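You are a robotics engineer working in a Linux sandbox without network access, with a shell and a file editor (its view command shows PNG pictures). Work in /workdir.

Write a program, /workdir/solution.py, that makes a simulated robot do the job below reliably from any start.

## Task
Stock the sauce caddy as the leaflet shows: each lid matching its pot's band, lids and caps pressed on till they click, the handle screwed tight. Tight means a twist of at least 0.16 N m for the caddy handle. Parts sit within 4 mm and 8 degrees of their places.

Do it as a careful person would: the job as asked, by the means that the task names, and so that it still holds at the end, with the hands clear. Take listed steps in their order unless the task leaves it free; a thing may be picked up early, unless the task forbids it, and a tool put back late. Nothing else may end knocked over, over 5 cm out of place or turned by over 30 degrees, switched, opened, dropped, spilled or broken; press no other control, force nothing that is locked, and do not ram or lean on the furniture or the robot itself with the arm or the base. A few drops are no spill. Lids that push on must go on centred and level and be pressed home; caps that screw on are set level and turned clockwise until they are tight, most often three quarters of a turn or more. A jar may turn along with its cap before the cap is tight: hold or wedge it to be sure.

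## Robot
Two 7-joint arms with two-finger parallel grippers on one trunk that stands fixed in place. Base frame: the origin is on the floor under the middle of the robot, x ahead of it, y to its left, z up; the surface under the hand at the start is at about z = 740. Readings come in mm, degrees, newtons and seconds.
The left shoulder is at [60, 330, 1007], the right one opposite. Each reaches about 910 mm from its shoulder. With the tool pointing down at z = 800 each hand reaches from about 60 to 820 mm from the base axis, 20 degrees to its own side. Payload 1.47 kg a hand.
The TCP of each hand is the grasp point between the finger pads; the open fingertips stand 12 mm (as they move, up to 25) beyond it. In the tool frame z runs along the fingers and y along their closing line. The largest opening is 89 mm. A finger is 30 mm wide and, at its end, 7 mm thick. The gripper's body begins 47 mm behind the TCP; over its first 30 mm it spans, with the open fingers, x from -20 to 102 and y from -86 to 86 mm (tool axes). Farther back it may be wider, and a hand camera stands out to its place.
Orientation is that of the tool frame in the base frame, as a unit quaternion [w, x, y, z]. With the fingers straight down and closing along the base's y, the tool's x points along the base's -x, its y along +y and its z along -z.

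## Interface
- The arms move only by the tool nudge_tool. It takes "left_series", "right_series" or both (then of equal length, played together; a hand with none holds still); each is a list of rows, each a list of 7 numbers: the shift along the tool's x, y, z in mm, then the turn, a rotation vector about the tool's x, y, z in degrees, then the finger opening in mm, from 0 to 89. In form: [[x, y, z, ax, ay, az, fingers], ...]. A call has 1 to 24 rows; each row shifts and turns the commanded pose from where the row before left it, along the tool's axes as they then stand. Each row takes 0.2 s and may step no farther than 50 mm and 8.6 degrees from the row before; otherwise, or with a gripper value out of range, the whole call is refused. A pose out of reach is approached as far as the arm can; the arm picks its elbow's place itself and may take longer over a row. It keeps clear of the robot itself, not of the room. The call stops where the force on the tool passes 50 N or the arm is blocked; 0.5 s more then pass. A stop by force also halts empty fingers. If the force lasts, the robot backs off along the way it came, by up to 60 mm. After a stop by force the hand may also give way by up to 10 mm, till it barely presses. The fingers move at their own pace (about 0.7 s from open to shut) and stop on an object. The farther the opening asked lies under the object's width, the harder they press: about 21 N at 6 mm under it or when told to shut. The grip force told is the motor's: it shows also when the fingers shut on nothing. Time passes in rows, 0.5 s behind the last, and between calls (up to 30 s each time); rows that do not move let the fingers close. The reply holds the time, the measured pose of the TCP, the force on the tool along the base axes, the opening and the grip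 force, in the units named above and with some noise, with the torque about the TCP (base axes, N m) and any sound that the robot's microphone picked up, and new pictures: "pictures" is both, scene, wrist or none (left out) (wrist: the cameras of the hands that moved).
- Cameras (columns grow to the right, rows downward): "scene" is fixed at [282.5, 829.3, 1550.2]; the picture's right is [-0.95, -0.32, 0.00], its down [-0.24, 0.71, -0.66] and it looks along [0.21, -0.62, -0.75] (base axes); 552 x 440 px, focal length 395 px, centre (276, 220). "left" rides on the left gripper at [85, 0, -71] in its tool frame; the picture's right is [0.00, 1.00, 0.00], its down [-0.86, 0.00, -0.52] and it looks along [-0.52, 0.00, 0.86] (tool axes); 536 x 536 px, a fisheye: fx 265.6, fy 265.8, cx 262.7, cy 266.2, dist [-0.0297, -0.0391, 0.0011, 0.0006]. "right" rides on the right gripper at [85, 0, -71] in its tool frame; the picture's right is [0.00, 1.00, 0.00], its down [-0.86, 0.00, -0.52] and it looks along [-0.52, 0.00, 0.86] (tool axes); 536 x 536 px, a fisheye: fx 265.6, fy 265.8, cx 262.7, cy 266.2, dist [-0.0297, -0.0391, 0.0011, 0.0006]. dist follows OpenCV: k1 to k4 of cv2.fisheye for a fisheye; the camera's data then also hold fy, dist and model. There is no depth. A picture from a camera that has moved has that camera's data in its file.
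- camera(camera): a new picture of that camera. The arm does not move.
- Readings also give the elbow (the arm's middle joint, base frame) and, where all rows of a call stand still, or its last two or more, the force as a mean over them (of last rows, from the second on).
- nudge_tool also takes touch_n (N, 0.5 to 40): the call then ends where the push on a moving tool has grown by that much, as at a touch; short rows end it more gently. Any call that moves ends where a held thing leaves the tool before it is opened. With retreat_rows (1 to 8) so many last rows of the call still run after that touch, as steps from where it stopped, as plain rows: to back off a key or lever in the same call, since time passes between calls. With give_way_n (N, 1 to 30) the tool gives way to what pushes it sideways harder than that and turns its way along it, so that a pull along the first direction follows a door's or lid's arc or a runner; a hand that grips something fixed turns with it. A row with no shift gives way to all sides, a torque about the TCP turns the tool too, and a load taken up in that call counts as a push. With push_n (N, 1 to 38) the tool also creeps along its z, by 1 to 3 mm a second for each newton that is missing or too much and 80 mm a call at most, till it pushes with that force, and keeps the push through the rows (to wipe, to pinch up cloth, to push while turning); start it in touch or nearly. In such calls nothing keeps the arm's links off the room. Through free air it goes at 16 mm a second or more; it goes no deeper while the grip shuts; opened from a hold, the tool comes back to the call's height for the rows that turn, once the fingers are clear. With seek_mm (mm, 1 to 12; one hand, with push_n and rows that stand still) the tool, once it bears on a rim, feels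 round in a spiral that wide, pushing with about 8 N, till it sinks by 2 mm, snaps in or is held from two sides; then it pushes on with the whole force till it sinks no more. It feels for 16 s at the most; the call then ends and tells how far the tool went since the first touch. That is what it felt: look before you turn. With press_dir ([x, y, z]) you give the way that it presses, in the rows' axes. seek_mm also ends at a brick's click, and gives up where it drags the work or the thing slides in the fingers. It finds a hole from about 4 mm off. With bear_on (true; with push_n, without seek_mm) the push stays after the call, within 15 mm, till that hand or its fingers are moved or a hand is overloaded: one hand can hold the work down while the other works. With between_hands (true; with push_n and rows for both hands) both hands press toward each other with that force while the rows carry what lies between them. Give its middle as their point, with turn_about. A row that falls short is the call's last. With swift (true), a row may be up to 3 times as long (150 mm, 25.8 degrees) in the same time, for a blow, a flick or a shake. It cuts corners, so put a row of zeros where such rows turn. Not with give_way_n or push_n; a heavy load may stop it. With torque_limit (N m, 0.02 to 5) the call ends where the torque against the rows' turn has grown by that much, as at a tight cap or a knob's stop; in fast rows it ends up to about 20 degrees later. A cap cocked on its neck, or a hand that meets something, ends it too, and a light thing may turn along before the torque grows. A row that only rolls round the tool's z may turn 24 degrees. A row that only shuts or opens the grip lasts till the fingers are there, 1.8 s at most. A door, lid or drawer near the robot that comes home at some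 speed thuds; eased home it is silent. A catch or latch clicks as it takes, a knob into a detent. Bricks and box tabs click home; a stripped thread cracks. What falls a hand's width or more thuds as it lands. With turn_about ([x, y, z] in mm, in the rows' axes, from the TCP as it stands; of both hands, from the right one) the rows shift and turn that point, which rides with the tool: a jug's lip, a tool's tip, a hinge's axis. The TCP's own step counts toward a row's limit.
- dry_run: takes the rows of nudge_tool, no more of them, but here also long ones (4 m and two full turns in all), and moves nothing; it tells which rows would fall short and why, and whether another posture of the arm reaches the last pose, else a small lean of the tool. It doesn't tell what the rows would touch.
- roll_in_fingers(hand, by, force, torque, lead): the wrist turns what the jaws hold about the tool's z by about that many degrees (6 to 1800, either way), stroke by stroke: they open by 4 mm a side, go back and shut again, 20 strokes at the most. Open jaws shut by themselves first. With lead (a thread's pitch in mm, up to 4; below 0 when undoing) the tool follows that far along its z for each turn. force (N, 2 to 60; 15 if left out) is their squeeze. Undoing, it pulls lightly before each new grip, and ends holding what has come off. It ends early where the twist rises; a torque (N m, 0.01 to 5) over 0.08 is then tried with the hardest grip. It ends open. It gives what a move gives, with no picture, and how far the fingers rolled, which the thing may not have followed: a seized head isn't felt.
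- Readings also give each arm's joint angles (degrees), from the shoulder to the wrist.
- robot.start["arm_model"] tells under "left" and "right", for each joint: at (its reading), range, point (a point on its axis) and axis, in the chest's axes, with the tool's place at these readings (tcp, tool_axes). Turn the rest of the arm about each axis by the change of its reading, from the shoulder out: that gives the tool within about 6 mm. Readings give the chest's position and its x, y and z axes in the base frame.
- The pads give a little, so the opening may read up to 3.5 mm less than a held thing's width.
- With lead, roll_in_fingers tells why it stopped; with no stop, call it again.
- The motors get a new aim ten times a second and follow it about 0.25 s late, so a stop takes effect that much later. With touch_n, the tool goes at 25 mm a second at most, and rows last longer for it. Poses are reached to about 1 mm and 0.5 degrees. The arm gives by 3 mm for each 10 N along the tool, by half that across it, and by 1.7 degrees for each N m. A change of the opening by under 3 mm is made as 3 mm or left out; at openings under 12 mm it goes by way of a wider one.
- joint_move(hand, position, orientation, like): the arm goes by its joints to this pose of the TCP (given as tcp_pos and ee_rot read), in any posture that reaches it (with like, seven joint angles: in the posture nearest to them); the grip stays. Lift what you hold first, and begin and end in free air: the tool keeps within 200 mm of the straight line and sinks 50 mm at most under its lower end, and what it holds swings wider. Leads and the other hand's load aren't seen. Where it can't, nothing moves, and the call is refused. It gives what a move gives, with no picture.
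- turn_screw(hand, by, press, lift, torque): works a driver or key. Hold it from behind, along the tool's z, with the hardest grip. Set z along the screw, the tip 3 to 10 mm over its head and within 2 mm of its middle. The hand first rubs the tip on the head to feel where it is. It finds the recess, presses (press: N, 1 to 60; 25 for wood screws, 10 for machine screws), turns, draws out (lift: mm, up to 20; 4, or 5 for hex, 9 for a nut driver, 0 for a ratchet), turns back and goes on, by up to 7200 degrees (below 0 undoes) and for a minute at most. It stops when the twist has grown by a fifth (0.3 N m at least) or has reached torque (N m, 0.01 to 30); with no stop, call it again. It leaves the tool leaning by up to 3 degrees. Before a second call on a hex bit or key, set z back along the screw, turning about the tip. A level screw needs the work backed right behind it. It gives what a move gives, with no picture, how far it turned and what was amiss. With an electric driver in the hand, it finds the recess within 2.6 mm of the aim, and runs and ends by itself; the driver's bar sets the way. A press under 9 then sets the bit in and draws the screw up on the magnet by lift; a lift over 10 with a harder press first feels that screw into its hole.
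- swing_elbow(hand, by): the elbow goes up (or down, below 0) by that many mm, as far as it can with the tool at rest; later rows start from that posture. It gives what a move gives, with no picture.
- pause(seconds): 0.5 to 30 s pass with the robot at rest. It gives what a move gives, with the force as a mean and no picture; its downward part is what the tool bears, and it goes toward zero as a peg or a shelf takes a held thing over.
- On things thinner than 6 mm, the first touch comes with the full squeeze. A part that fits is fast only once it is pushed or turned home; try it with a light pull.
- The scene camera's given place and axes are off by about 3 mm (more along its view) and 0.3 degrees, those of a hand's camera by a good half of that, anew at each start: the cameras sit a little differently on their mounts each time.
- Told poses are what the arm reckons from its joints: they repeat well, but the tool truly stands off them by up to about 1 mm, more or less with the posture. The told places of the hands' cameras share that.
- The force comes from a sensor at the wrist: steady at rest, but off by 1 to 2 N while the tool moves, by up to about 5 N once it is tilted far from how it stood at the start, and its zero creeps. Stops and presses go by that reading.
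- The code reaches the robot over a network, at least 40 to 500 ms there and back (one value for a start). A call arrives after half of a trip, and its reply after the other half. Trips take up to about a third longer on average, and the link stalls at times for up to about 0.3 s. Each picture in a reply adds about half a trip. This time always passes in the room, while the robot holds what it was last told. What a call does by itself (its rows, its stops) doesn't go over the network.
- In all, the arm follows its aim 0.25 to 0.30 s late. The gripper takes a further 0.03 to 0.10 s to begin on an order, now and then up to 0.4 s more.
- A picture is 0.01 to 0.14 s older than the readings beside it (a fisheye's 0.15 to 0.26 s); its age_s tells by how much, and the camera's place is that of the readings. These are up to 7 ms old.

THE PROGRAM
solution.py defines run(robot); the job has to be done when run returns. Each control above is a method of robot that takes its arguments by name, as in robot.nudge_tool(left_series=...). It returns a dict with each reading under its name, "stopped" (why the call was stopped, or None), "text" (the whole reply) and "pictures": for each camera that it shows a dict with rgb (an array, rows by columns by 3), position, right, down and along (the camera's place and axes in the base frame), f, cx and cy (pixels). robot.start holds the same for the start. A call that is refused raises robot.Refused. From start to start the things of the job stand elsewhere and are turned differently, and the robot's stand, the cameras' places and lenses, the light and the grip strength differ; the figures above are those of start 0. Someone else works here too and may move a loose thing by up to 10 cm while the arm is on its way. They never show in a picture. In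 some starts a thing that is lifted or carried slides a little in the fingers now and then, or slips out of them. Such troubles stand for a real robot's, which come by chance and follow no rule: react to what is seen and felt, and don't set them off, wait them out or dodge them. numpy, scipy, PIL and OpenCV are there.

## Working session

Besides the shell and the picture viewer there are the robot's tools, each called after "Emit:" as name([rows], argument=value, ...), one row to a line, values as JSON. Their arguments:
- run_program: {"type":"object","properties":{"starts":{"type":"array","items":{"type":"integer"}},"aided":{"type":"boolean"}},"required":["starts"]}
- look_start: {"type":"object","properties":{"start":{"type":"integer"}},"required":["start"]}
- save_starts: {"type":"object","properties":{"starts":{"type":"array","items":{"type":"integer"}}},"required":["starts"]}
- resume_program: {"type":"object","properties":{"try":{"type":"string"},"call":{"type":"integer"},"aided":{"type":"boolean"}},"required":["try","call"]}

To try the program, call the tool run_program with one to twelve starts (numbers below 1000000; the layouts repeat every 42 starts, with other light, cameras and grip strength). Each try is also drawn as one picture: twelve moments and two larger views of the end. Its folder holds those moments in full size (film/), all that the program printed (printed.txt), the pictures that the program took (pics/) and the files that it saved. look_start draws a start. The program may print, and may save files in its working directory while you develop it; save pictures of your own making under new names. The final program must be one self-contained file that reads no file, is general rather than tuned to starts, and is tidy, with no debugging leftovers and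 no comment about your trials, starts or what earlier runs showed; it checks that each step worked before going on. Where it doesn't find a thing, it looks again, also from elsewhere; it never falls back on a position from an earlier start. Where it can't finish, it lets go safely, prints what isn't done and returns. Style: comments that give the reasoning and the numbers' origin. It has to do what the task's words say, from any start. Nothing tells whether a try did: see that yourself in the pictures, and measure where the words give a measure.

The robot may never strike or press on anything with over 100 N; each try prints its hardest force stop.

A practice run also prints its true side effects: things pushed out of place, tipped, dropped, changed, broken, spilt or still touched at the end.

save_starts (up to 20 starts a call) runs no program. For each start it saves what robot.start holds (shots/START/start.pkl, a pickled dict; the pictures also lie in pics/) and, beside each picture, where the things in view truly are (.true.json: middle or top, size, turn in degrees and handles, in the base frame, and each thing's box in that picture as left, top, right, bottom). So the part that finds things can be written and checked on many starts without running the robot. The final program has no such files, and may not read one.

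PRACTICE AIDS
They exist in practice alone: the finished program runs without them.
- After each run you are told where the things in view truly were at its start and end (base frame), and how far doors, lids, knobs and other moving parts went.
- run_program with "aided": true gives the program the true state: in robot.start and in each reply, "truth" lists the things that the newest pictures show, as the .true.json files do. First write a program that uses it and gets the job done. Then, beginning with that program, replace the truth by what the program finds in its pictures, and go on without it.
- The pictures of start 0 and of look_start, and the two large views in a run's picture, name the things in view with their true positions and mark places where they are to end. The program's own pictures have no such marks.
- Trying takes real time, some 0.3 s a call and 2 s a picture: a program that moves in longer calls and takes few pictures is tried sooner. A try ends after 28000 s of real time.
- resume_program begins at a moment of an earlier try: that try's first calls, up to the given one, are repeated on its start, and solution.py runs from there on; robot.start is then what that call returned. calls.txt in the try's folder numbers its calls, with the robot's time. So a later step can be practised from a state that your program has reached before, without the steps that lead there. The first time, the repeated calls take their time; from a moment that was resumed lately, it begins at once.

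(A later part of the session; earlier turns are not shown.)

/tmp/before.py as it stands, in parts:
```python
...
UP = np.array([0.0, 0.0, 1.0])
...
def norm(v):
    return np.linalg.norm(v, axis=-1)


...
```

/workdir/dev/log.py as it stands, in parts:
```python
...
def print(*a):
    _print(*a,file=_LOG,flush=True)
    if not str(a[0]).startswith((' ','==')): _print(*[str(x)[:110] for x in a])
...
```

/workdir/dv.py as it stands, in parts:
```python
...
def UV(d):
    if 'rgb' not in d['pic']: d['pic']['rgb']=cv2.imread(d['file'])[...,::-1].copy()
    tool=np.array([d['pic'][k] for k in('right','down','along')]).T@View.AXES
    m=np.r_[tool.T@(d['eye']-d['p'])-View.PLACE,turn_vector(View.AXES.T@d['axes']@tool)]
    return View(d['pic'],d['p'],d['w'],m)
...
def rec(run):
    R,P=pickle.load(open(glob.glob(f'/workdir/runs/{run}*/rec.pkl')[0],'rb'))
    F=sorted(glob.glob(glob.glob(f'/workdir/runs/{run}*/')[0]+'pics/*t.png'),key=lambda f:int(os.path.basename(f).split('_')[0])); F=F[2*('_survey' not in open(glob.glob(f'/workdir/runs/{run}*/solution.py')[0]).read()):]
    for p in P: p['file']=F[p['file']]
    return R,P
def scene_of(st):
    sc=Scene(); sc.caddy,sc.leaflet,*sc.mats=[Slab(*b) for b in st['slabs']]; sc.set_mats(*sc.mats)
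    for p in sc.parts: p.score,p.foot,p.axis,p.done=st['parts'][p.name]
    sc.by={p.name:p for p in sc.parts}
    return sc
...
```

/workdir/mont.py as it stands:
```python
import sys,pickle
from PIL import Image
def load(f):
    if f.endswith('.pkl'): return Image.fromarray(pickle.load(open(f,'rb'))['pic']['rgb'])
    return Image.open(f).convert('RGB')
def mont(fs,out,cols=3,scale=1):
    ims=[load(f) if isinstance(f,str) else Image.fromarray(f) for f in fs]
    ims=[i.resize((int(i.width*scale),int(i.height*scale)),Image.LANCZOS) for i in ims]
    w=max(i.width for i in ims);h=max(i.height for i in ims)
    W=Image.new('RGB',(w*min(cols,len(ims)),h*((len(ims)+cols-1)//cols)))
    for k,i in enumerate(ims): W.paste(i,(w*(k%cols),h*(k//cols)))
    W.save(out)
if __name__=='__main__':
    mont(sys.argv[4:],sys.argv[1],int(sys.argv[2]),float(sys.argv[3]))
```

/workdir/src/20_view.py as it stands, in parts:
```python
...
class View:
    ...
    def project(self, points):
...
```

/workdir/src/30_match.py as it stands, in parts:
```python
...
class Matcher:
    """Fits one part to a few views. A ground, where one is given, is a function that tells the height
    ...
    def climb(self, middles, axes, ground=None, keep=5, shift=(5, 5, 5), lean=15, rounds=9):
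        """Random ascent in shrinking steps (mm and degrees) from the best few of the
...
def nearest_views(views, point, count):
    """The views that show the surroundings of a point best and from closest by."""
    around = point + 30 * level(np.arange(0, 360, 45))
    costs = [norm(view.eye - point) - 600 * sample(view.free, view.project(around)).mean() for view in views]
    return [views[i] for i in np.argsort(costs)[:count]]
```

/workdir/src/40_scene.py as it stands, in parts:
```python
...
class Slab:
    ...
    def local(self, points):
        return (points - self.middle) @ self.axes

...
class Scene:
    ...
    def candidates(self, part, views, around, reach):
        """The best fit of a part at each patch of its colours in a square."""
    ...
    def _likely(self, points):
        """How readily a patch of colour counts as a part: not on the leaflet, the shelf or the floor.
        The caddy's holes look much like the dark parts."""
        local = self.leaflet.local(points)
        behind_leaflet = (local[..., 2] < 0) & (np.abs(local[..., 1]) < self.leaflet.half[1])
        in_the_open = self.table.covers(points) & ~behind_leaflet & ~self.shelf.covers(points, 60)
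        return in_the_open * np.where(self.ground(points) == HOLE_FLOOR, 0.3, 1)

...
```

Emit:
run_program(starts=[130,133,136,139,142,145,149], aided=false)

```text
start 130: the program ran to its end; ended at 2147 s after 941 calls; force stops 0; side effects: none; picture: runs/029_start130/film.png
truly, at the start (base frame, mm): sauce caddy middle [536.0, 72.0, 760.0], turned -92.0 degrees; carrot pot middle [435.0, 390.0, 773.0], turned -90.0 degrees; celery pot middle [486.0, 529.0, 769.0], turned 102.0 degrees; onion pot middle [476.0, -327.0, 773.0], turned 162.0 degrees; garlic pot middle [519.0, -165.0, 773.0], turned -93.0 degrees; tomato pot middle [594.0, 334.0, 773.0], turned 67.0 degrees; walnut pot middle [376.0, -316.0, 769.0], turned 36.0 degrees; oil cruet middle [734.0, 417.0, 787.0], turned -111.0 degrees; vinegar cruet middle [677.0, -187.0, 797.0], turned 102.0 degrees; small salt shaker middle [583.0, 506.0, 783.0], turned -133.0 degrees; small pepper shaker middle [604.0, -243.0, 783.0], turned 127.0 degrees; orange pot lid middle [513.0, 390.0, 756.0], turned -90.0 degrees; green pot lid middle [384.0, 298.0, 754.0], turned 101.0 degrees; white pot lid middle [514.0, -245.0, 756.0], turned -93.0 degrees; yellow pot lid middle [442.0, -171.0, 756.0], turned 93.0 degrees; red pot lid middle [406.0, 522.0, 752.0], turned -103.0 degrees
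truly, at the end (base frame, mm): sauce caddy middle [537.0, 72.0, 760.0], turned -92.0 degrees; carrot pot middle [469.0, 186.0, 771.0], turned -105.0 degrees; celery pot middle [467.0, 111.0, 771.0], turned -34.0 degrees; onion pot middle [465.0, 38.0, 771.0], turned -168.0 degrees; garlic pot middle [463.0, -37.0, 771.0], turned -78.0 degrees; tomato pot middle [543.0, 183.0, 771.0], turned 67.0 degrees; walnut pot middle [537.0, -38.0, 771.0], turned 64.0 degrees; oil cruet middle [615.0, 181.0, 795.0], turned -127.0 degrees; vinegar cruet middle [609.0, -41.0, 795.0], turned 167.0 degrees; small salt shaker middle [613.0, 115.0, 781.0], turned -149.0 degrees; small pepper shaker middle [610.0, 26.0, 781.0], turned 157.0 degrees; orange pot lid middle [469.0, 186.0, 792.0], turned -90.0 degrees; green pot lid middle [467.0, 111.0, 792.0], turned 56.0 degrees; white pot lid middle [465.0, 38.0, 792.0], turned -63.0 degrees; yellow pot lid middle [463.0, -37.0, 792.0], turned 93.0 degrees; red pot lid middle [543.0, 183.0, 792.0], turned 121.0 degrees
vinegar cruet: stopped in row 4 (right hand): the held thing left the tool; the commanded pose is now the meas
vinegar cruet: stopped in row 4 (right hand): the held thing left the tool; the commanded pose is now the meas
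oil cap: stopped (left hand): the held thing left the tool; the commanded pose is now the measured one
oil cap: it is out of reach
oil cap: the hand fell short of a pose
oil cap: the fingers did not close on it
oil cap: the fingers did not close on it
oil cap: the fingers did not close on it
handle: stopped in row 4 (left hand): the held thing left the tool; the commanded pose is now the measured one
handle: stopped in row 4 (right hand): the held thing left the tool; the commanded pose is now the measured on
Not done: oil cap
END 941 2553.33203625679 290.983184023

start 133: the program ran to its end; ended at 1330 s after 670 calls; force stops 0; side effects: none; picture: runs/029_start133/film.png
truly, at the start (base frame, mm): sauce caddy middle [559.0, 148.0, 760.0], turned -164.0 degrees; carrot pot middle [380.0, 459.0, 773.0], turned 92.0 degrees; celery pot middle [460.0, 550.0, 773.0], turned 3.0 degrees; onion pot middle [331.0, -319.0, 768.0], turned 65.0 degrees; garlic pot middle [538.0, -151.0, 773.0], turned -26.0 degrees; tomato pot middle [463.0, 360.0, 773.0], turned -90.0 degrees; walnut pot middle [350.0, -183.0, 773.0], turned -29.0 degrees; oil cruet middle [589.0, 415.0, 797.0], turned 13.0 degrees; vinegar cruet middle [693.0, -162.0, 787.0], turned -147.0 degrees; small salt shaker middle [477.0, 430.0, 783.0], turned 108.0 degrees; small pepper shaker middle [405.0, -281.0, 783.0], turned 53.0 degrees; orange pot lid middle [544.0, 575.0, 754.0], turned -71.0 degrees; green pot lid middle [364.0, 356.0, 756.0], turned 80.0 degrees; white pot lid middle [463.0, -180.0, 756.0], turned -90.0 degrees; yellow pot lid middle [365.0, -88.0, 756.0], turned 80.0 degrees; red pot lid middle [362.0, 556.0, 755.0], turned -121.0 degrees
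truly, at the end (base frame, mm): sauce caddy middle [559.0, 148.0, 760.0], turned -164.0 degrees; carrot pot middle [647.0, 247.0, 771.0], turned 77.0 degrees; celery pot middle [576.0, 226.0, 771.0], turned -27.0 degrees; onion pot middle [505.0, 206.0, 771.0], turned -131.0 degrees; garlic pot middle [434.0, 184.0, 771.0], turned 19.0 degrees; tomato pot middle [668.0, 176.0, 771.0], turned -135.0 degrees; walnut pot middle [455.0, 114.0, 771.0], turned -14.0 degrees; oil cruet middle [688.0, 107.0, 795.0], turned -17.0 degrees; vinegar cruet middle [475.0, 45.0, 795.0], turned -72.0 degrees; small salt shaker middle [624.0, 89.0, 781.0], turned 77.0 degrees; small pepper shaker middle [538.0, 64.0, 781.0], turned 113.0 degrees; orange pot lid middle [647.0, 247.0, 792.0], turned -176.0 degrees; green pot lid middle [576.0, 226.0, 792.0], turned 65.0 degrees; white pot lid middle [505.0, 206.0, 792.0], turned -54.0 degrees; yellow pot lid middle [434.0, 184.0, 792.0], turned 111.0 degrees; red pot lid middle [668.0, 176.0, 792.0], turned 108.0 degrees
The caddy is stocked.
END 670 1706.1340246200562 121.620093506

start 136: the program ran to its end; ended at 1523 s after 709 calls; force stops 0; side effects: none; picture: runs/029_start136/film.png
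truly, at the start (base frame, mm): sauce caddy middle [429.0, 183.0, 760.0], turned 2.0 degrees; carrot pot middle [227.0, 496.0, 769.0], turned 89.0 degrees; celery pot middle [386.0, 610.0, 773.0], turned 162.0 degrees; onion pot middle [266.0, -273.0, 769.0], turned -177.0 degrees; garlic pot middle [365.0, -56.0, 773.0], turned -93.0 degrees; tomato pot middle [347.0, 408.0, 773.0], turned -164.0 degrees; walnut pot middle [249.0, -122.0, 773.0], turned -38.0 degrees; oil cruet middle [515.0, 545.0, 797.0], turned 145.0 degrees; vinegar cruet middle [614.0, -184.0, 787.0], turned -103.0 degrees; small salt shaker middle [437.0, 405.0, 783.0], turned -39.0 degrees; small pepper shaker middle [436.0, -242.0, 783.0], turned 98.0 degrees; orange pot lid middle [410.0, 506.0, 756.0], turned 3.0 degrees; green pot lid middle [262.0, 363.0, 753.0], turned -61.0 degrees; white pot lid middle [361.0, -136.0, 756.0], turned -93.0 degrees; yellow pot lid middle [273.0, -24.0, 756.0], turned -32.0 degrees; red pot lid middle [233.0, 600.0, 752.0], turned 58.0 degrees
truly, at the end (base frame, mm): sauce caddy middle [430.0, 183.0, 760.0], turned 2.0 degrees; carrot pot middle [323.0, 107.0, 771.0], turned 14.0 degrees; celery pot middle [397.0, 110.0, 771.0], turned 103.0 degrees; onion pot middle [470.0, 113.0, 771.0], turned 168.0 degrees; garlic pot middle [544.0, 116.0, 771.0], turned -78.0 degrees; tomato pot middle [320.0, 181.0, 771.0], turned 166.0 degrees; walnut pot middle [542.0, 190.0, 771.0], turned -8.0 degrees; oil cruet middle [317.0, 253.0, 795.0], turned 101.0 degrees; vinegar cruet middle [539.0, 261.0, 795.0], turned -103.0 degrees; small salt shaker middle [383.0, 256.0, 781.0], turned -54.0 degrees; small pepper shaker middle [473.0, 260.0, 781.0],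 turned 129.0 degrees; orange pot lid middle [323.0, 107.0, 792.0], turned -57.0 degrees; green pot lid middle [397.0, 110.0, 792.0], turned -123.0 degrees; white pot lid middle [470.0, 113.0, 792.0], turned -78.0 degrees; yellow pot lid middle [544.0, 116.0, 792.0], turned -33.0 degrees; red pot lid middle [320.0, 181.0, 792.0], turned -137.0 degrees
carrot lid: it was moved
The caddy is stocked.
END 709 1855.2475624084473 129.998731165

start 139: the program ran to its end; ended at 1459 s after 719 calls; force stops 0; side effects: none; picture: runs/029_start139/film.png
truly, at the start (base frame, mm): sauce caddy middle [421.0, 82.0, 760.0], turned -86.0 degrees; carrot pot middle [240.0, 429.0, 773.0], turned -64.0 degrees; celery pot middle [339.0, 485.0, 773.0], turned -61.0 degrees; onion pot middle [268.0, -344.0, 773.0], turned 83.0 degrees; garlic pot middle [427.0, -334.0, 773.0], turned 126.0 degrees; tomato pot middle [257.0, 506.0, 773.0], turned -4.0 degrees; walnut pot middle [265.0, -233.0, 773.0], turned -89.0 degrees; oil cruet middle [497.0, 292.0, 797.0], turned -10.0 degrees; vinegar cruet middle [614.0, -341.0, 787.0], turned 111.0 degrees; small salt shaker middle [360.0, 322.0, 783.0], turned -80.0 degrees; small pepper shaker middle [339.0, -118.0, 783.0], turned 152.0 degrees; orange pot lid middle [353.0, 389.0, 756.0], turned -87.0 degrees; green pot lid middle [253.0, 306.0, 756.0], turned 95.0 degrees; white pot lid middle [337.0, -200.0, 756.0], turned -166.0 degrees; yellow pot lid middle [257.0, -123.0, 756.0], turned 95.0 degrees; red pot lid middle [437.0, 509.0, 756.0], turned -77.0 degrees
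truly, at the end (base frame, mm): sauce caddy middle [422.0, 82.0, 760.0], turned -86.0 degrees; carrot pot middle [345.0, 188.0, 771.0], turned -124.0 degrees; celery pot middle [349.0, 114.0, 771.0], turned -106.0 degrees; onion pot middle [353.0, 41.0, 771.0], turned 100.0 degrees; garlic pot middle [357.0, -32.0, 771.0], turned -174.0 degrees; tomato pot middle [419.0, 193.0, 771.0], turned -34.0 degrees; walnut pot middle [432.0, -28.0, 771.0], turned -59.0 degrees; oil cruet middle [490.0, 197.0, 795.0], turned -25.0 degrees; vinegar cruet middle [504.0, -23.0, 795.0], turned 156.0 degrees; small salt shaker middle [494.0, 132.0, 781.0], turned -93.0 degrees; small pepper shaker middle [499.0, 43.0, 781.0], turned 163.0 degrees; orange pot lid middle [345.0, 188.0, 792.0], turned -177.0 degrees; green pot lid middle [349.0, 114.0, 792.0], turned 80.0 degrees; white pot lid middle [353.0, 41.0, 792.0], turned -167.0 degrees; yellow pot lid middle [357.0, -32.0, 792.0], turned 79.0 degrees; red pot lid middle [419.0, 193.0, 792.0], turned -107.0 degrees
onion pot: it was moved
The caddy is stocked.
END 719 1819.5591192245483 134.06229434

start 142: the program ran to its end; ended at 27 s after 16 calls; force stops 0; side effects: none; picture: runs/029_start142/film.png
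truly, at the start (base frame, mm): sauce caddy middle [578.0, 180.0, 760.0], turned -90.0 degrees; carrot pot middle [435.0, 490.0, 773.0], turned -90.0 degrees; celery pot middle [531.0, 602.0, 773.0], turned -69.0 degrees; onion pot middle [438.0, -248.0, 773.0], turned -145.0 degrees; garlic pot middle [543.0, -22.0, 773.0], turned 86.0 degrees; tomato pot middle [507.0, 395.0, 773.0], turned -106.0 degrees; walnut pot middle [398.0, -121.0, 773.0], turned 17.0 degrees; oil cruet middle [643.0, 433.0, 797.0], turned 60.0 degrees; vinegar cruet middle [650.0, -23.0, 797.0], turned -158.0 degrees; small salt shaker middle [573.0, 439.0, 783.0], turned 106.0 degrees; small pepper shaker middle [506.0, -250.0, 783.0], turned 63.0 degrees; orange pot lid middle [513.0, 490.0, 756.0], turned -90.0 degrees; green pot lid middle [389.0, 372.0, 752.0], turned -104.0 degrees; white pot lid middle [513.0, -130.0, 756.0], turned -90.0 degrees; yellow pot lid middle [428.0, -19.0, 756.0], turned 11.0 degrees; red pot lid middle [395.0, 598.0, 753.0], turned -136.0 degrees
truly, at the end (base frame, mm): sauce caddy middle [578.0, 180.0, 760.0], turned -90.0 degrees; carrot pot middle [435.0, 490.0, 773.0], turned -90.0 degrees; celery pot middle [531.0, 602.0, 773.0], turned -69.0 degrees; onion pot middle [438.0, -248.0, 773.0], turned -145.0 degrees; garlic pot middle [543.0, -22.0, 773.0], turned 86.0 degrees; tomato pot middle [507.0, 395.0, 773.0], turned -106.0 degrees; walnut pot middle [398.0, -121.0, 773.0], turned 17.0 degrees; oil cruet middle [643.0, 433.0, 797.0], turned 60.0 degrees; vinegar cruet middle [650.0, -23.0, 797.0], turned -158.0 degrees; small salt shaker middle [573.0, 439.0, 783.0], turned 106.0 degrees; small pepper shaker middle [506.0, -250.0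, 783.0], turned 63.0 degrees; orange pot lid middle [513.0, 490.0, 756.0], turned -90.0 degrees; green pot lid middle [389.0, 372.0, 752.0], turned -104.0 degrees; white pot lid middle [513.0, -130.0, 756.0], turned -90.0 degrees; yellow pot lid middle [428.0, -19.0, 756.0], turned 11.0 degrees; red pot lid middle [395.0, 598.0, 753.0], turned -136.0 degrees
the caddy and its leaflet were not found
Not done: carrot pot, celery pot, onion pot, garlic pot, tomato pot, walnut pot, carrot lid, celery lid, onion
END 16 43.92878222465515 3.909642542

start 145: the program ran to its end; ended at 1435 s after 777 calls; force stops 0; side effects: none; picture: runs/029_start145/film.png
truly, at the start (base frame, mm): sauce caddy middle [555.0, 126.0, 760.0], turned 95.0 degrees; carrot pot middle [367.0, 440.0, 773.0], turned 141.0 degrees; celery pot middle [501.0, 563.0, 773.0], turned -140.0 degrees; onion pot middle [345.0, -301.0, 773.0], turned -129.0 degrees; garlic pot middle [463.0, -100.0, 773.0], turned -90.0 degrees; tomato pot middle [463.0, 360.0, 773.0], turned -90.0 degrees; walnut pot middle [327.0, -193.0, 769.0], turned 20.0 degrees; oil cruet middle [640.0, 425.0, 797.0], turned -145.0 degrees; vinegar cruet middle [636.0, -202.0, 797.0], turned -4.0 degrees; small salt shaker middle [552.0, 459.0, 783.0], turned 135.0 degrees; small pepper shaker middle [546.0, -97.0, 783.0], turned 105.0 degrees; orange pot lid middle [463.0, 440.0, 756.0], turned -90.0 degrees; green pot lid middle [363.0, 338.0, 756.0], turned -129.0 degrees; white pot lid middle [422.0, -181.0, 756.0], turned -170.0 degrees; yellow pot lid middle [385.0, -100.0, 756.0], turned -90.0 degrees; red pot lid middle [365.0, 543.0, 756.0], turned -2.0 degrees
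truly, at the end (base frame, mm): sauce caddy middle [556.0, 126.0, 760.0], turned 95.0 degrees; carrot pot middle [637.0, 21.0, 771.0], turned 112.0 degrees; celery pot middle [630.0, 94.0, 771.0], turned 161.0 degrees; onion pot middle [624.0, 169.0, 771.0], turned -85.0 degrees; garlic pot middle [617.0, 243.0, 771.0], turned -66.0 degrees; tomato pot middle [563.0, 14.0, 771.0], turned -105.0 degrees; walnut pot middle [544.0, 236.0, 771.0], turned -117.0 degrees; oil cruet middle [491.0, 8.0, 795.0], turned -159.0 degrees; vinegar cruet middle [472.0, 230.0, 795.0], turned 71.0 degrees; small salt shaker middle [485.0, 74.0, 781.0], turned -84.0 degrees; small pepper shaker middle [477.0, 164.0, 781.0], turned 106.0 degrees; orange pot lid middle [637.0, 21.0, 792.0], turned -120.0 degrees; green pot lid middle [630.0, 94.0, 792.0], turned -144.0 degrees; white pot lid middle [624.0, 169.0, 792.0], turned -110.0 degrees; yellow pot lid middle [617.0, 243.0, 792.0], turned -30.0 degrees; red pot lid middle [563.0, 14.0, 792.0], turned -46.0 degrees
salt shaker: stopped in row 4 (left hand): the held thing left the tool; the commanded pose is now the measure
The caddy is stocked.
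END 777 1891.0437541007996 132.876005366

start 149: the program ran to its end; ended at 1316 s after 703 calls; force stops 0; side effects: none; picture: runs/029_start149/film.png
truly, at the start (base frame, mm): sauce caddy middle [526.0, 75.0, 760.0], turned -90.0 degrees; carrot pot middle [385.0, 390.0, 773.0], turned -90.0 degrees; celery pot middle [550.0, 501.0, 773.0], turned 87.0 degrees; onion pot middle [346.0, -271.0, 773.0], turned -166.0 degrees; garlic pot middle [464.0, -158.0, 773.0], turned -11.0 degrees; tomato pot middle [499.0, 279.0, 773.0], turned -108.0 degrees; walnut pot middle [551.0, -337.0, 773.0], turned 149.0 degrees; oil cruet middle [633.0, 281.0, 797.0], turned -159.0 degrees; vinegar cruet middle [660.0, -350.0, 797.0], turned -25.0 degrees; small salt shaker middle [543.0, 430.0, 783.0], turned -90.0 degrees; small pepper shaker middle [522.0, -219.0, 783.0], turned -84.0 degrees; orange pot lid middle [463.0, 390.0, 756.0], turned -90.0 degrees; green pot lid middle [383.0, 278.0, 756.0], turned 83.0 degrees; white pot lid middle [387.0, -190.0, 756.0], turned -100.0 degrees; yellow pot lid middle [359.0, -105.0, 753.0], turned -121.0 degrees; red pot lid middle [415.0, 478.0, 756.0], turned 3.0 degrees
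truly, at the end (base frame, mm): sauce caddy middle [526.0, 75.0, 760.0], turned -90.0 degrees; carrot pot middle [456.0, 186.0, 771.0], turned -147.0 degrees; celery pot middle [456.0, 112.0, 771.0], turned 12.0 degrees; onion pot middle [455.0, 38.0, 771.0], turned -122.0 degrees; garlic pot middle [456.0, -36.0, 771.0], turned 4.0 degrees; tomato pot middle [530.0, 185.0, 771.0], turned -92.0 degrees; walnut pot middle [529.0, -35.0, 771.0], turned 149.0 degrees; oil cruet middle [602.0, 186.0, 795.0], turned -159.0 degrees; vinegar cruet middle [602.0, -35.0, 795.0], turned 21.0 degrees; small salt shaker middle [602.0, 119.0, 781.0], turned -105.0 degrees; small pepper shaker middle [602.0, 30.0, 781.0], turned -54.0 degrees; orange pot lid middle [456.0, 186.0, 792.0], turned -120.0 degrees; green pot lid middle [456.0, 112.0, 792.0], turned 84.0 degrees; white pot lid middle [455.0, 38.0, 792.0], turned -100.0 degrees; yellow pot lid middle [456.0, -36.0, 792.0], turned -103.0 degrees; red pot lid middle [530.0, 185.0, 792.0], turned -27.0 degrees
carrot pot: it was moved
The caddy is stocked.
END 703 1660.6962883472443 127.760750205
```

```bash
cd /workdir && cat runs/029_start142/log.txt | cut -c1-150; ls runs/029_start142/pics | head -30; cat dv.py; cat lg.sh
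```

```text
        caddy 0.47 [576.9 182. ] -89.98 
        caddy 0.30 [581.9 183.3] 90.30 
        caddy 0.45 [575.9 181.4] -89.90 
        caddy 0.29 [580.7 181.8] 90.08 
        caddy 0.47 [576.4 181.9] -90.03 
        caddy 0.29 [581.8 182.5] 90.17 
the caddy and its leaflet were not found
Not done: carrot pot, celery pot, onion pot, garlic pot, tomato pot, walnut pot, carrot lid, celery lid, onion lid, garlic lid, tomato lid, walnut lid
END 16 43.92878222465515 3.909642542
000_left.json
000_left.png
000_right.json
000_right.png
000_scene.json
000_scene.png
005_right.json
005_right.png
007_left.json
007_left.png
010_left.json
010_left.png
012_right.json
012_right.png
015_left.json
015_left.png
018_right.json
018_right.png
# dev helpers
import subprocess,glob,pickle,time,sys,os
os.environ.setdefault('OMP_NUM_THREADS','1'); os.environ.setdefault('OPENBLAS_NUM_THREADS','1')
for _f in sorted(glob.glob('/workdir/src/*.py')): exec(compile(open(_f).read(),_f,'exec'))
from mont import mont
np.set_printoptions(precision=2,suppress=True,linewidth=200)
def SV(pic,m=np.array([0,1,0,0,0,0.])):
    tool=np.array([pic[k] for k in('right','down','along')]).T@View.AXES
    return View(pic,pic['position']-tool@View.PLACE,89,m)
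def shape_of(n): return LID if 'lid' in n else POT if 'pot' in n else CAP if 'cap' in n else CRUET if 'cruet' in n else SHAKER if 'shaker' in n else HANDLE
def untone(t):
    m=np.exp(t[2]); d=t[0]/.707; e=t[1]/.408; b=(3-e)/3; return np.round(m*np.array([(3-b+d)/2,(3-b-d)/2,b])).astype(int)
def draw(v,shape,foot,axis,size=440,text=''):
    e=shape.edges(foot[None],axis[None],v.eye,True); m=e.length>0; px,n,_=v.trace(e.points[m],e.along[m],e.over[m])
    c=(px.min(0)+px.max(0))/2; r=(px.max(0)-px.min(0)).max()/2*1.15+8; s=size/2/r
    im=cv2.warpAffine((255*(v.picture['rgb']/255)**.7).astype(np.uint8),np.array([[s,0,size/2-s*c[0]],[0,s,size/2-s*c[1]]]),(size,size),flags=cv2.INTER_CUBIC)
    for p,d in zip((px-c)*s+size/2,n):
        cv2.circle(im,tuple(np.round(p).astype(int)),1 if size>200 else 0,(0,255,255),-1)
    if text: cv2.putText(im,text,(2,12),0,.42,(255,255,255),1)
    return im
TN={'orange pot lid':'carrot lid','green pot lid':'celery lid','white pot lid':'onion lid','yellow pot lid':'garlic lid','red pot lid':'tomato lid','brown pot lid':'walnut lid','small salt shaker':'salt shaker','small pepper shaker':'pepper shaker'}
def UV(d):
    if 'rgb' not in d['pic']: d['pic']['rgb']=cv2.imread(d['file'])[...,::-1].copy()
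    tool=np.array([d['pic'][k] for k in('right','down','along')]).T@View.AXES
    m=np.r_[tool.T@(d['eye']-d['p'])-View.PLACE,turn_vector(View.AXES.T@d['axes']@tool)]
    return View(d['pic'],d['p'],d['w'],m)
def load(f):
    D=pickle.load(open(f,'rb')); sc=Scene(); sc.caddy,sc.leaflet,*sc.mats=[Slab(*b) for b in D['slabs']]; sc.set_mats(*sc.mats)
    for p in sc.parts:
        if p.name in D['close']: c=D['close'][p.name]; p.foot,p.axis=c['foot'],c['axis']
    D['T']={TN.get(t['name'],t['name']):t for t in D['truth'] or []}
    return D,sc
def rec(run):
    R,P=pickle.load(open(glob.glob(f'/workdir/runs/{run}*/rec.pkl')[0],'rb'))
    F=sorted(glob.glob(glob.glob(f'/workdir/runs/{run}*/')[0]+'pics/*t.png'),key=lambda f:int(os.path.basename(f).split('_')[0])); F=F[2*('_survey' not in open(glob.glob(f'/workdir/runs/{run}*/solution.py')[0]).read()):]
    for p in P: p['file']=F[p['file']]
    return R,P
def scene_of(st):
    sc=Scene(); sc.caddy,sc.leaflet,*sc.mats=[Slab(*b) for b in st['slabs']]; sc.set_mats(*sc.mats)
    for p in sc.parts: p.score,p.foot,p.axis,p.done=st['parts'][p.name]
    sc.by={p.name:p for p in sc.parts}
    return sc
def crop(v,pt,r,size=400):
    c=v.project(np.array(pt,float)); s=size/2/r
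    return cv2.warpAffine((255*(v.picture['rgb']/255)**.7).astype(np.uint8),np.array([[s,0,size/2-s*c[0]],[0,s,size/2-s*c[1]]]),(size,size),flags=cv2.INTER_CUBIC)
class Fake:
    Refused=KeyError
    def __init__(s,n,verbose=True): s.start=pickle.load(open(f'/workdir/shots/{n%42}/start.pkl','rb')); s.r=dict(s.start,stopped=None); s.v=verbose; s.arms={}; s.log=[]
    def joint_move(s,hand,position,like,orientation):
        if s.v: print('J',hand,np.array(position).round(),np.array(like).round())
        s.log.append((hand,np.array(s.r[hand+'_joint angles']),np.array(like)))
        s.r.update({hand+'_tcp_pos':position,hand+'_ee_rot':orientation,hand+'_joint angles':like}); return s.r
    def nudge_tool(s,**k):
        hand='left' if 'left_series' in k else 'right'; p=np.array(s.r[hand+'_tcp_pos']); R=Rotation.from_quat(np.roll(s.r[hand+'_ee_rot'],-1)).as_matrix()
        for r in k[hand+'_series']: p=p+R@r[:3]; R=R@Rotation.from_rotvec(r[3:6],degrees=True).as_matrix()
        j=s.arms[hand].chain.solve(p,R)[0][0]
        if s.v: print('L',hand,p.round(),j.round())
        s.r.update({hand+'_tcp_pos':p,hand+'_ee_rot':np.roll(Rotation.from_matrix(R).as_quat(),1),hand+'_joint angles':j}); return s.r
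def fake(n,sc,v=True):
    f=Fake(n,v); f.arms={h:Arm(f,h,sc) for h in('left','right')}; return f,list(f.arms.values())
#!/bin/bash
# lg.sh RUN_start "from regex" "to regex" : compact log
awk -v a="$2" -v b="$3" '$0~a{f=1} f&&$0~b{exit} f' runs/$1/log.txt | grep -v "^        " | sed 's/touch_n stop tcp \[[^]]*\]/ts/;s/  */ /g;s/\[ /[/g;s/ \]/]/g;s/array//g;s/the commanded pose.*//' | cut -c1-150
```

```bash
cd /workdir && ./lg.sh 029_start130 "== oil cap" "== vinegar cap" | cut -c1-190 | head -120
```

```text
== oil cap call 578 t 1459 cpu 116
 refit[154] oil cap True 0.48->0.47 foot [590.3 446.9 750.] tilt 0 moved 0.3
 hop left slant 0 w 27 foot [-0. 0. 27.9] lean 0->0 to None
 glance[156] True [0. 0.2 0.] 
 touch_n tcp [590.6 447. 777.5] foot None F [-0.6 -0.3 0.1] T [6. -10. 1.] w 38.9
 picked [-0.3 0. 27.9] -0.1 w 26.5
 heard thud # 599
 STOP # 599 stopped (left hand): the held thing left the tool; 
oil cap: stopped (left hand): the held thing left the tool; 
== oil cap call 602 t 1501 cpu 118
 FINDCADDY [1.2 -0.1 0.] 0.32945461693911743
 refit[158] oil cap False 0.47->0.47 foot [613.4 180.7 842.] tilt 0 moved 0.0
 identify[159] oil cap 0.32 [539 72 772] 0 
 refit[160] oil cap True 0.32->0.30 foot [539.7 72. 747.] tilt 0 moved 17.0
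 NOHOP[162]
 NOHOP[163]
 DRAG
oil cap: it is out of reach
== oil cap call 622 t 1594 cpu 146
 FINDCADDY [0. 0. 0.] 0.0
 refit[165] oil cap True 0.30->0.24 foot [540.1 72.2 747.4] tilt 0 moved 0.7
 NOHOP[167]
 NOHOP[168]
 DRAG
oil cap: the hand fell short of a pose
== oil cap call 651 t 1705 cpu 175
 FINDCADDY [0. 0. 0.] 0.0
 refit[170] oil cap False 0.24->0.24 foot [540.1 72.2 747.4] tilt 0 moved 0.0
 identify[171] oil cap 0.24 [540 72 756] 0 MISSING oil cap
 identify[172] oil cap 0.34 [756 -340 753] 86; vinegar cap 0.48 [575 -176 759] 5; handle 0.50 [770 -278 754] 89 
 refit[173] oil cap True 0.34->0.23 foot [747.1 -333.4 755.5] tilt 98 moved 6.4
 NOHOP[175]
 hop right slant 125 w 27 foot [-4.4 0. 26.9] lean 27->35 to (([450.7, -167.3, 763.3]), ([-0.7, 0.7, 0.]))
 glance[176] True [-0. -1.1 -0.] 
 touch_n tcp [738.5 -333.4 781.2] foot None F [-0.6 0.5 0.6] T [-8. -2. -2.] w 38.9
oil cap: the fingers did not close on it
== oil cap call 732 t 1938 cpu 216
 FINDCADDY [-0.1 -0.2 0.] 0.03655224241049632
 refit[178] oil cap True 0.23->0.28 foot [769.6 -335.1 753.1] tilt 89 moved 5.0
 NOHOP[180]
 hop right slant -36 w 27 foot [0.8 0. 39.] lean 53->36 to (([504.3, -164.4, 750.]), ([0., 0., 1.]))
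 glance[181] True [-0.7 1.1 -0.] 
 touch_n tcp [737.9 -331.3 775.7] foot None F [-0.2 0.1 0.5] T [-2. 6. -2.] w 38.9
oil cap: the fingers did not close on it
== oil cap call 755 t 2011 cpu 233
 FINDCADDY [0.2 0.3 0.] 0.01629477644488391
 refit[183] oil cap True 0.28->0.28 foot [770.1 -334.5 753.1] tilt 89 moved 1.2
 NOHOP[185]
 hop right slant -36 w 27 foot [0.8 0. 39.] lean 53->36 to (([504.3, -164.4, 750.]), ([0., 0., 1.]))
 glance[186] True [-0.2 1.6 -0.] 
 touch_n tcp [738.3 -328.7 775.5] foot None F [-0.2 0.2 0.3] T [-3. 4. -3.] w 38.4
oil cap: the fingers did not close on it
```

```bash
cd /workdir && cat > t26.py <<'E'
from dv import *
R,P=rec('029_start130')
ids=R[158][2]+R[160][2]
print([P[i]['file'][-14:] for i in ids])
ims=[cv2.imread(P[i]['file'])[:420] for i in ids]
cv2.imwrite('v/a.png',np.vstack([np.hstack(ims[:3]),np.hstack(ims[3:])]))
E
python3 t26.py; sed -n 595,603p runs/029_start130/calls.txt | cut -c1-200; ls runs/029_start130/ runs/029_start130/film; grep -i "cap" runs/029_start130/printed.txt | cut -c1-100 | head -3
```

```text
['s/665_left.png', 's/667_left.png', 's/669_left.png', 's/672_left.png', 's/674_left.png', 's/676_left.png']
595 1200.9 s nudge_tool
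596 1203.1 s nudge_tool
597 1205.1 s nudge_tool
598 1206.7 s nudge_tool
599 1208.5 s joint_move
600 1209.8 s nudge_tool
601 1210.8 s nudge_tool
602 1211.8 s nudge_tool
603 1215.3 s joint_move
runs/029_start130/:
calls.txt
film
film.png
log.txt
pics
printed.txt
rec.pkl
solution.py

runs/029_start130/film:
00_0s.png
01_49s.png
02_102s.png
03_204s.png
04_325s.png
05_507s.png
06_776s.png
07_958s.png
08_1187s.png
09_1465s.png
10_1819s.png
11_2147s.png
oil cap: stopped (left hand): the held thing left the tool; the commanded pose is now the measured o
oil cap: it is out of reach
oil cap: the hand fell short of a pose
```

View /workdir/v/a.png

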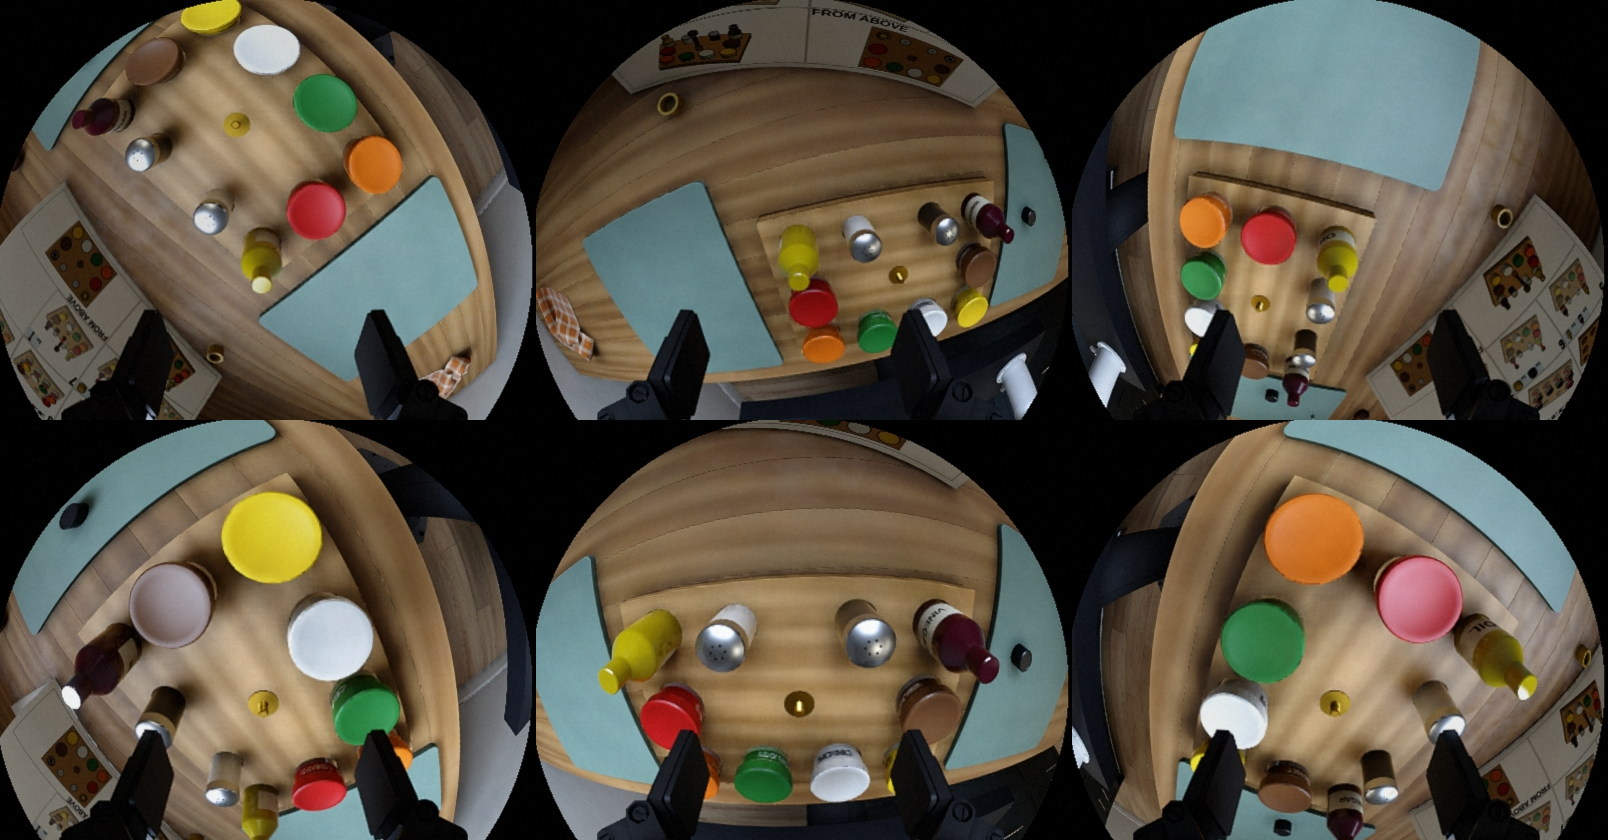

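```bash
cd /workdir && cat > t27.py <<'E'
from dv import *
R,P=rec('029_start130')
vs=[UV(P[i]) for i in R[158][2]]
px=np.array([[215,354],[668-536,104],[1502-1072,217]])
x=least_squares(lambda x:np.concatenate([v.project(x)-p for v,p in zip(vs,px)]),[850,250,750.]); print(x.x,x.fun)
for k in (159,172):
    r=R[k]; sc=scene_of(r[3]); views=[UV(P[i]) for i in r[2]]; p=sc.by['oil cap']
    print(k,r[4],len(views),sc.leaflet.local(x.x),sc._likely(x.x[None]))
    for s in sc.candidates(p,views,*r[4]): print('  ',round(s.score,2),s.foot,s.axis)
    m=Matcher(p,nearest_views(views,x.x,3)); print([round(norm(v.eye-x.x)) for v in m.views]); 
    for s in m.climb(np.array([x.x-[0,0,8]]*2),np.array([UP,-UP]),sc.ground): print(' true',round(s.score,2),s.foot,s.axis)
E
python3 t27.py
```

```text
[812.8  271.07 753.72] [ 0.4   0.96  1.22 -0.02  0.5  -0.44]
159 (array([613.35, 180.66, 850.9 ]), 220) 3 [-164.06  162.54   32.01] [1.]
   0.32 [539.98  72.29 764.  ] [0. 0. 1.]
   0.3 [814.65 270.57 741.04] [-0.08  0.    1.  ]
   0.18 [474.12 -13.77 798.23] [0.32 0.13 0.94]
   0.17 [471.49 -13.57 804.2 ] [0.64 0.12 0.76]
   0.13 [609.58  28.75 814.48] [-0.43  0.16  0.89]
   0.1 [603.95 162.11 822.83] [-0.51  0.24  0.83]
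   0.09 [616.09 200.72 826.18] [-0.14  0.08  0.99]
   0.0 [771.16  -8.6  749.45] [ 0.69 -0.22  0.69]
[309, 362, 439]
 true 0.35 [811.36 268.92 761.94] [ 0.35  0.35 -0.87]
 true 0.3 [815.86 271.37 742.42] [-0.18 -0.04  0.98]
172 (array([537.99,  72.09, 752.  ]), 800) 20 [-164.06  162.54   32.01] [1.]
   0.34 [ 748.01 -338.48  753.06] [ 0.97 -0.21  0.07]
   0.26 [538.92  71.91 764.45] [-0.03 -0.    1.  ]
   0.17 [649.51 190.24 775.36] [-0.97 -0.25  0.01]
   0.14 [1031.09  261.1   748.35] [ 0.59 -0.27  0.76]
   0.13 [609.67  22.88 812.2 ] [-0.26 -0.04  0.96]
   0.13 [1085.67  365.71  750.89] [-0.29  0.78  0.56]
   0.11 [1078.32  411.46  749.9 ] [ 0.65 -0.39  0.65]
   0.0 [764.64  -4.49 755.57] [ 0.96 -0.24 -0.13]
[237, 310, 459]
 true 0.42 [813.5  271.03 759.65] [ 0.16  0.01 -0.99]
 true 0.34 [815.15 270.3  741.36] [-0.08  0.06  0.99]
```

```bash
cd /workdir && python3 - <<'E'
import glob,re
rows=[]
for f in sorted(glob.glob('runs/0[12]*/log.txt')):
    t=open(f).read().split('identify[')[0]
    a=[(float(m.group(1)),bool(m.group(2).strip())) for m in re.finditer(r'caddy (\d\.\d\d) \[[^\]]*\] \S+ ?(.*)',t)]
    if len(a)>=3: rows.append((f[5:-8],[x for x,c in a if not c],[x for x,c in a if c]))
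print(len(rows))
print('first',sorted((max(r[1][:2]),min(r[1][:2])) for r in rows if len(r[1])>1)[:25])
print('gap',sorted(round(abs(r[1][-1]-r[1][-2]),2) for r in rows if len(r[1])>1)[:12])
print('calib',sorted(x for r in rows for x in r[2])[:20])
print([r for r in rows if len(r[1])>2])
import numpy as np
# later fits
fc=[]
for f in sorted(glob.glob('runs/02*/log.txt')):
    L=open(f).read().split('\n')
    for i,l in enumerate(L):
        if 'FINDCADDY' in l:
            j=i-1;v=[]
            while 'caddy' in L[j]: v.append(float(L[j].split()[1])); j-=1
            fc.append((max(v) if v else 0,f[5:-8]))
print(sorted(fc)[:15],len(fc))
E
```

```text
50
first [(0.47, 0.3), (0.5, 0.28), (0.51, 0.28), (0.54, 0.3), (0.55, 0.29), (0.56, 0.3), (0.57, 0.24), (0.58, 0.35), (0.59, 0.3), (0.6, 0.32), (0.64, 0.32), (0.65, 0.3), (0.65, 0.32), (0.66, 0.31), (0.66, 0.32), (0.66, 0.34), (0.67, 0.32), (0.67, 0.32), (0.68, 0.3), (0.69, 0.31), (0.69, 0.31), (0.71, 0.37), (0.72, 0.31), (0.72, 0.34), (0.72, 0.37)]
gap [0.18, 0.22, 0.23, 0.23, 0.24, 0.26, 0.26, 0.28, 0.29, 0.32, 0.32, 0.33]
calib [0.88, 0.92, 0.92, 0.94, 0.94, 0.95, 0.95, 0.95, 0.96, 0.96, 0.96, 0.96, 0.96, 0.96, 0.96, 0.96, 0.96, 0.96, 0.96, 0.96]
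[('022_start95', [0.82, 0.37, 0.86, 0.36, 0.85, 0.34], [0.97, 0.97]), ('029_start142', [0.47, 0.3, 0.45, 0.29, 0.47, 0.29], [])]
[(0.0, '029_start130'), (0.0, '029_start130'), (0.83, '023_start106'), (0.83, '028_start108'), (0.85, '029_start136'), (0.87, '023_start112'), (0.88, '023_start106'), (0.88, '023_start112'), (0.89, '023_start112'), (0.89, '027_start124'), (0.9, '023_start106'), (0.91, '023_start106'), (0.91, '028_start116'), (0.92, '023_start112'), (0.92, '023_start112')] 73
```

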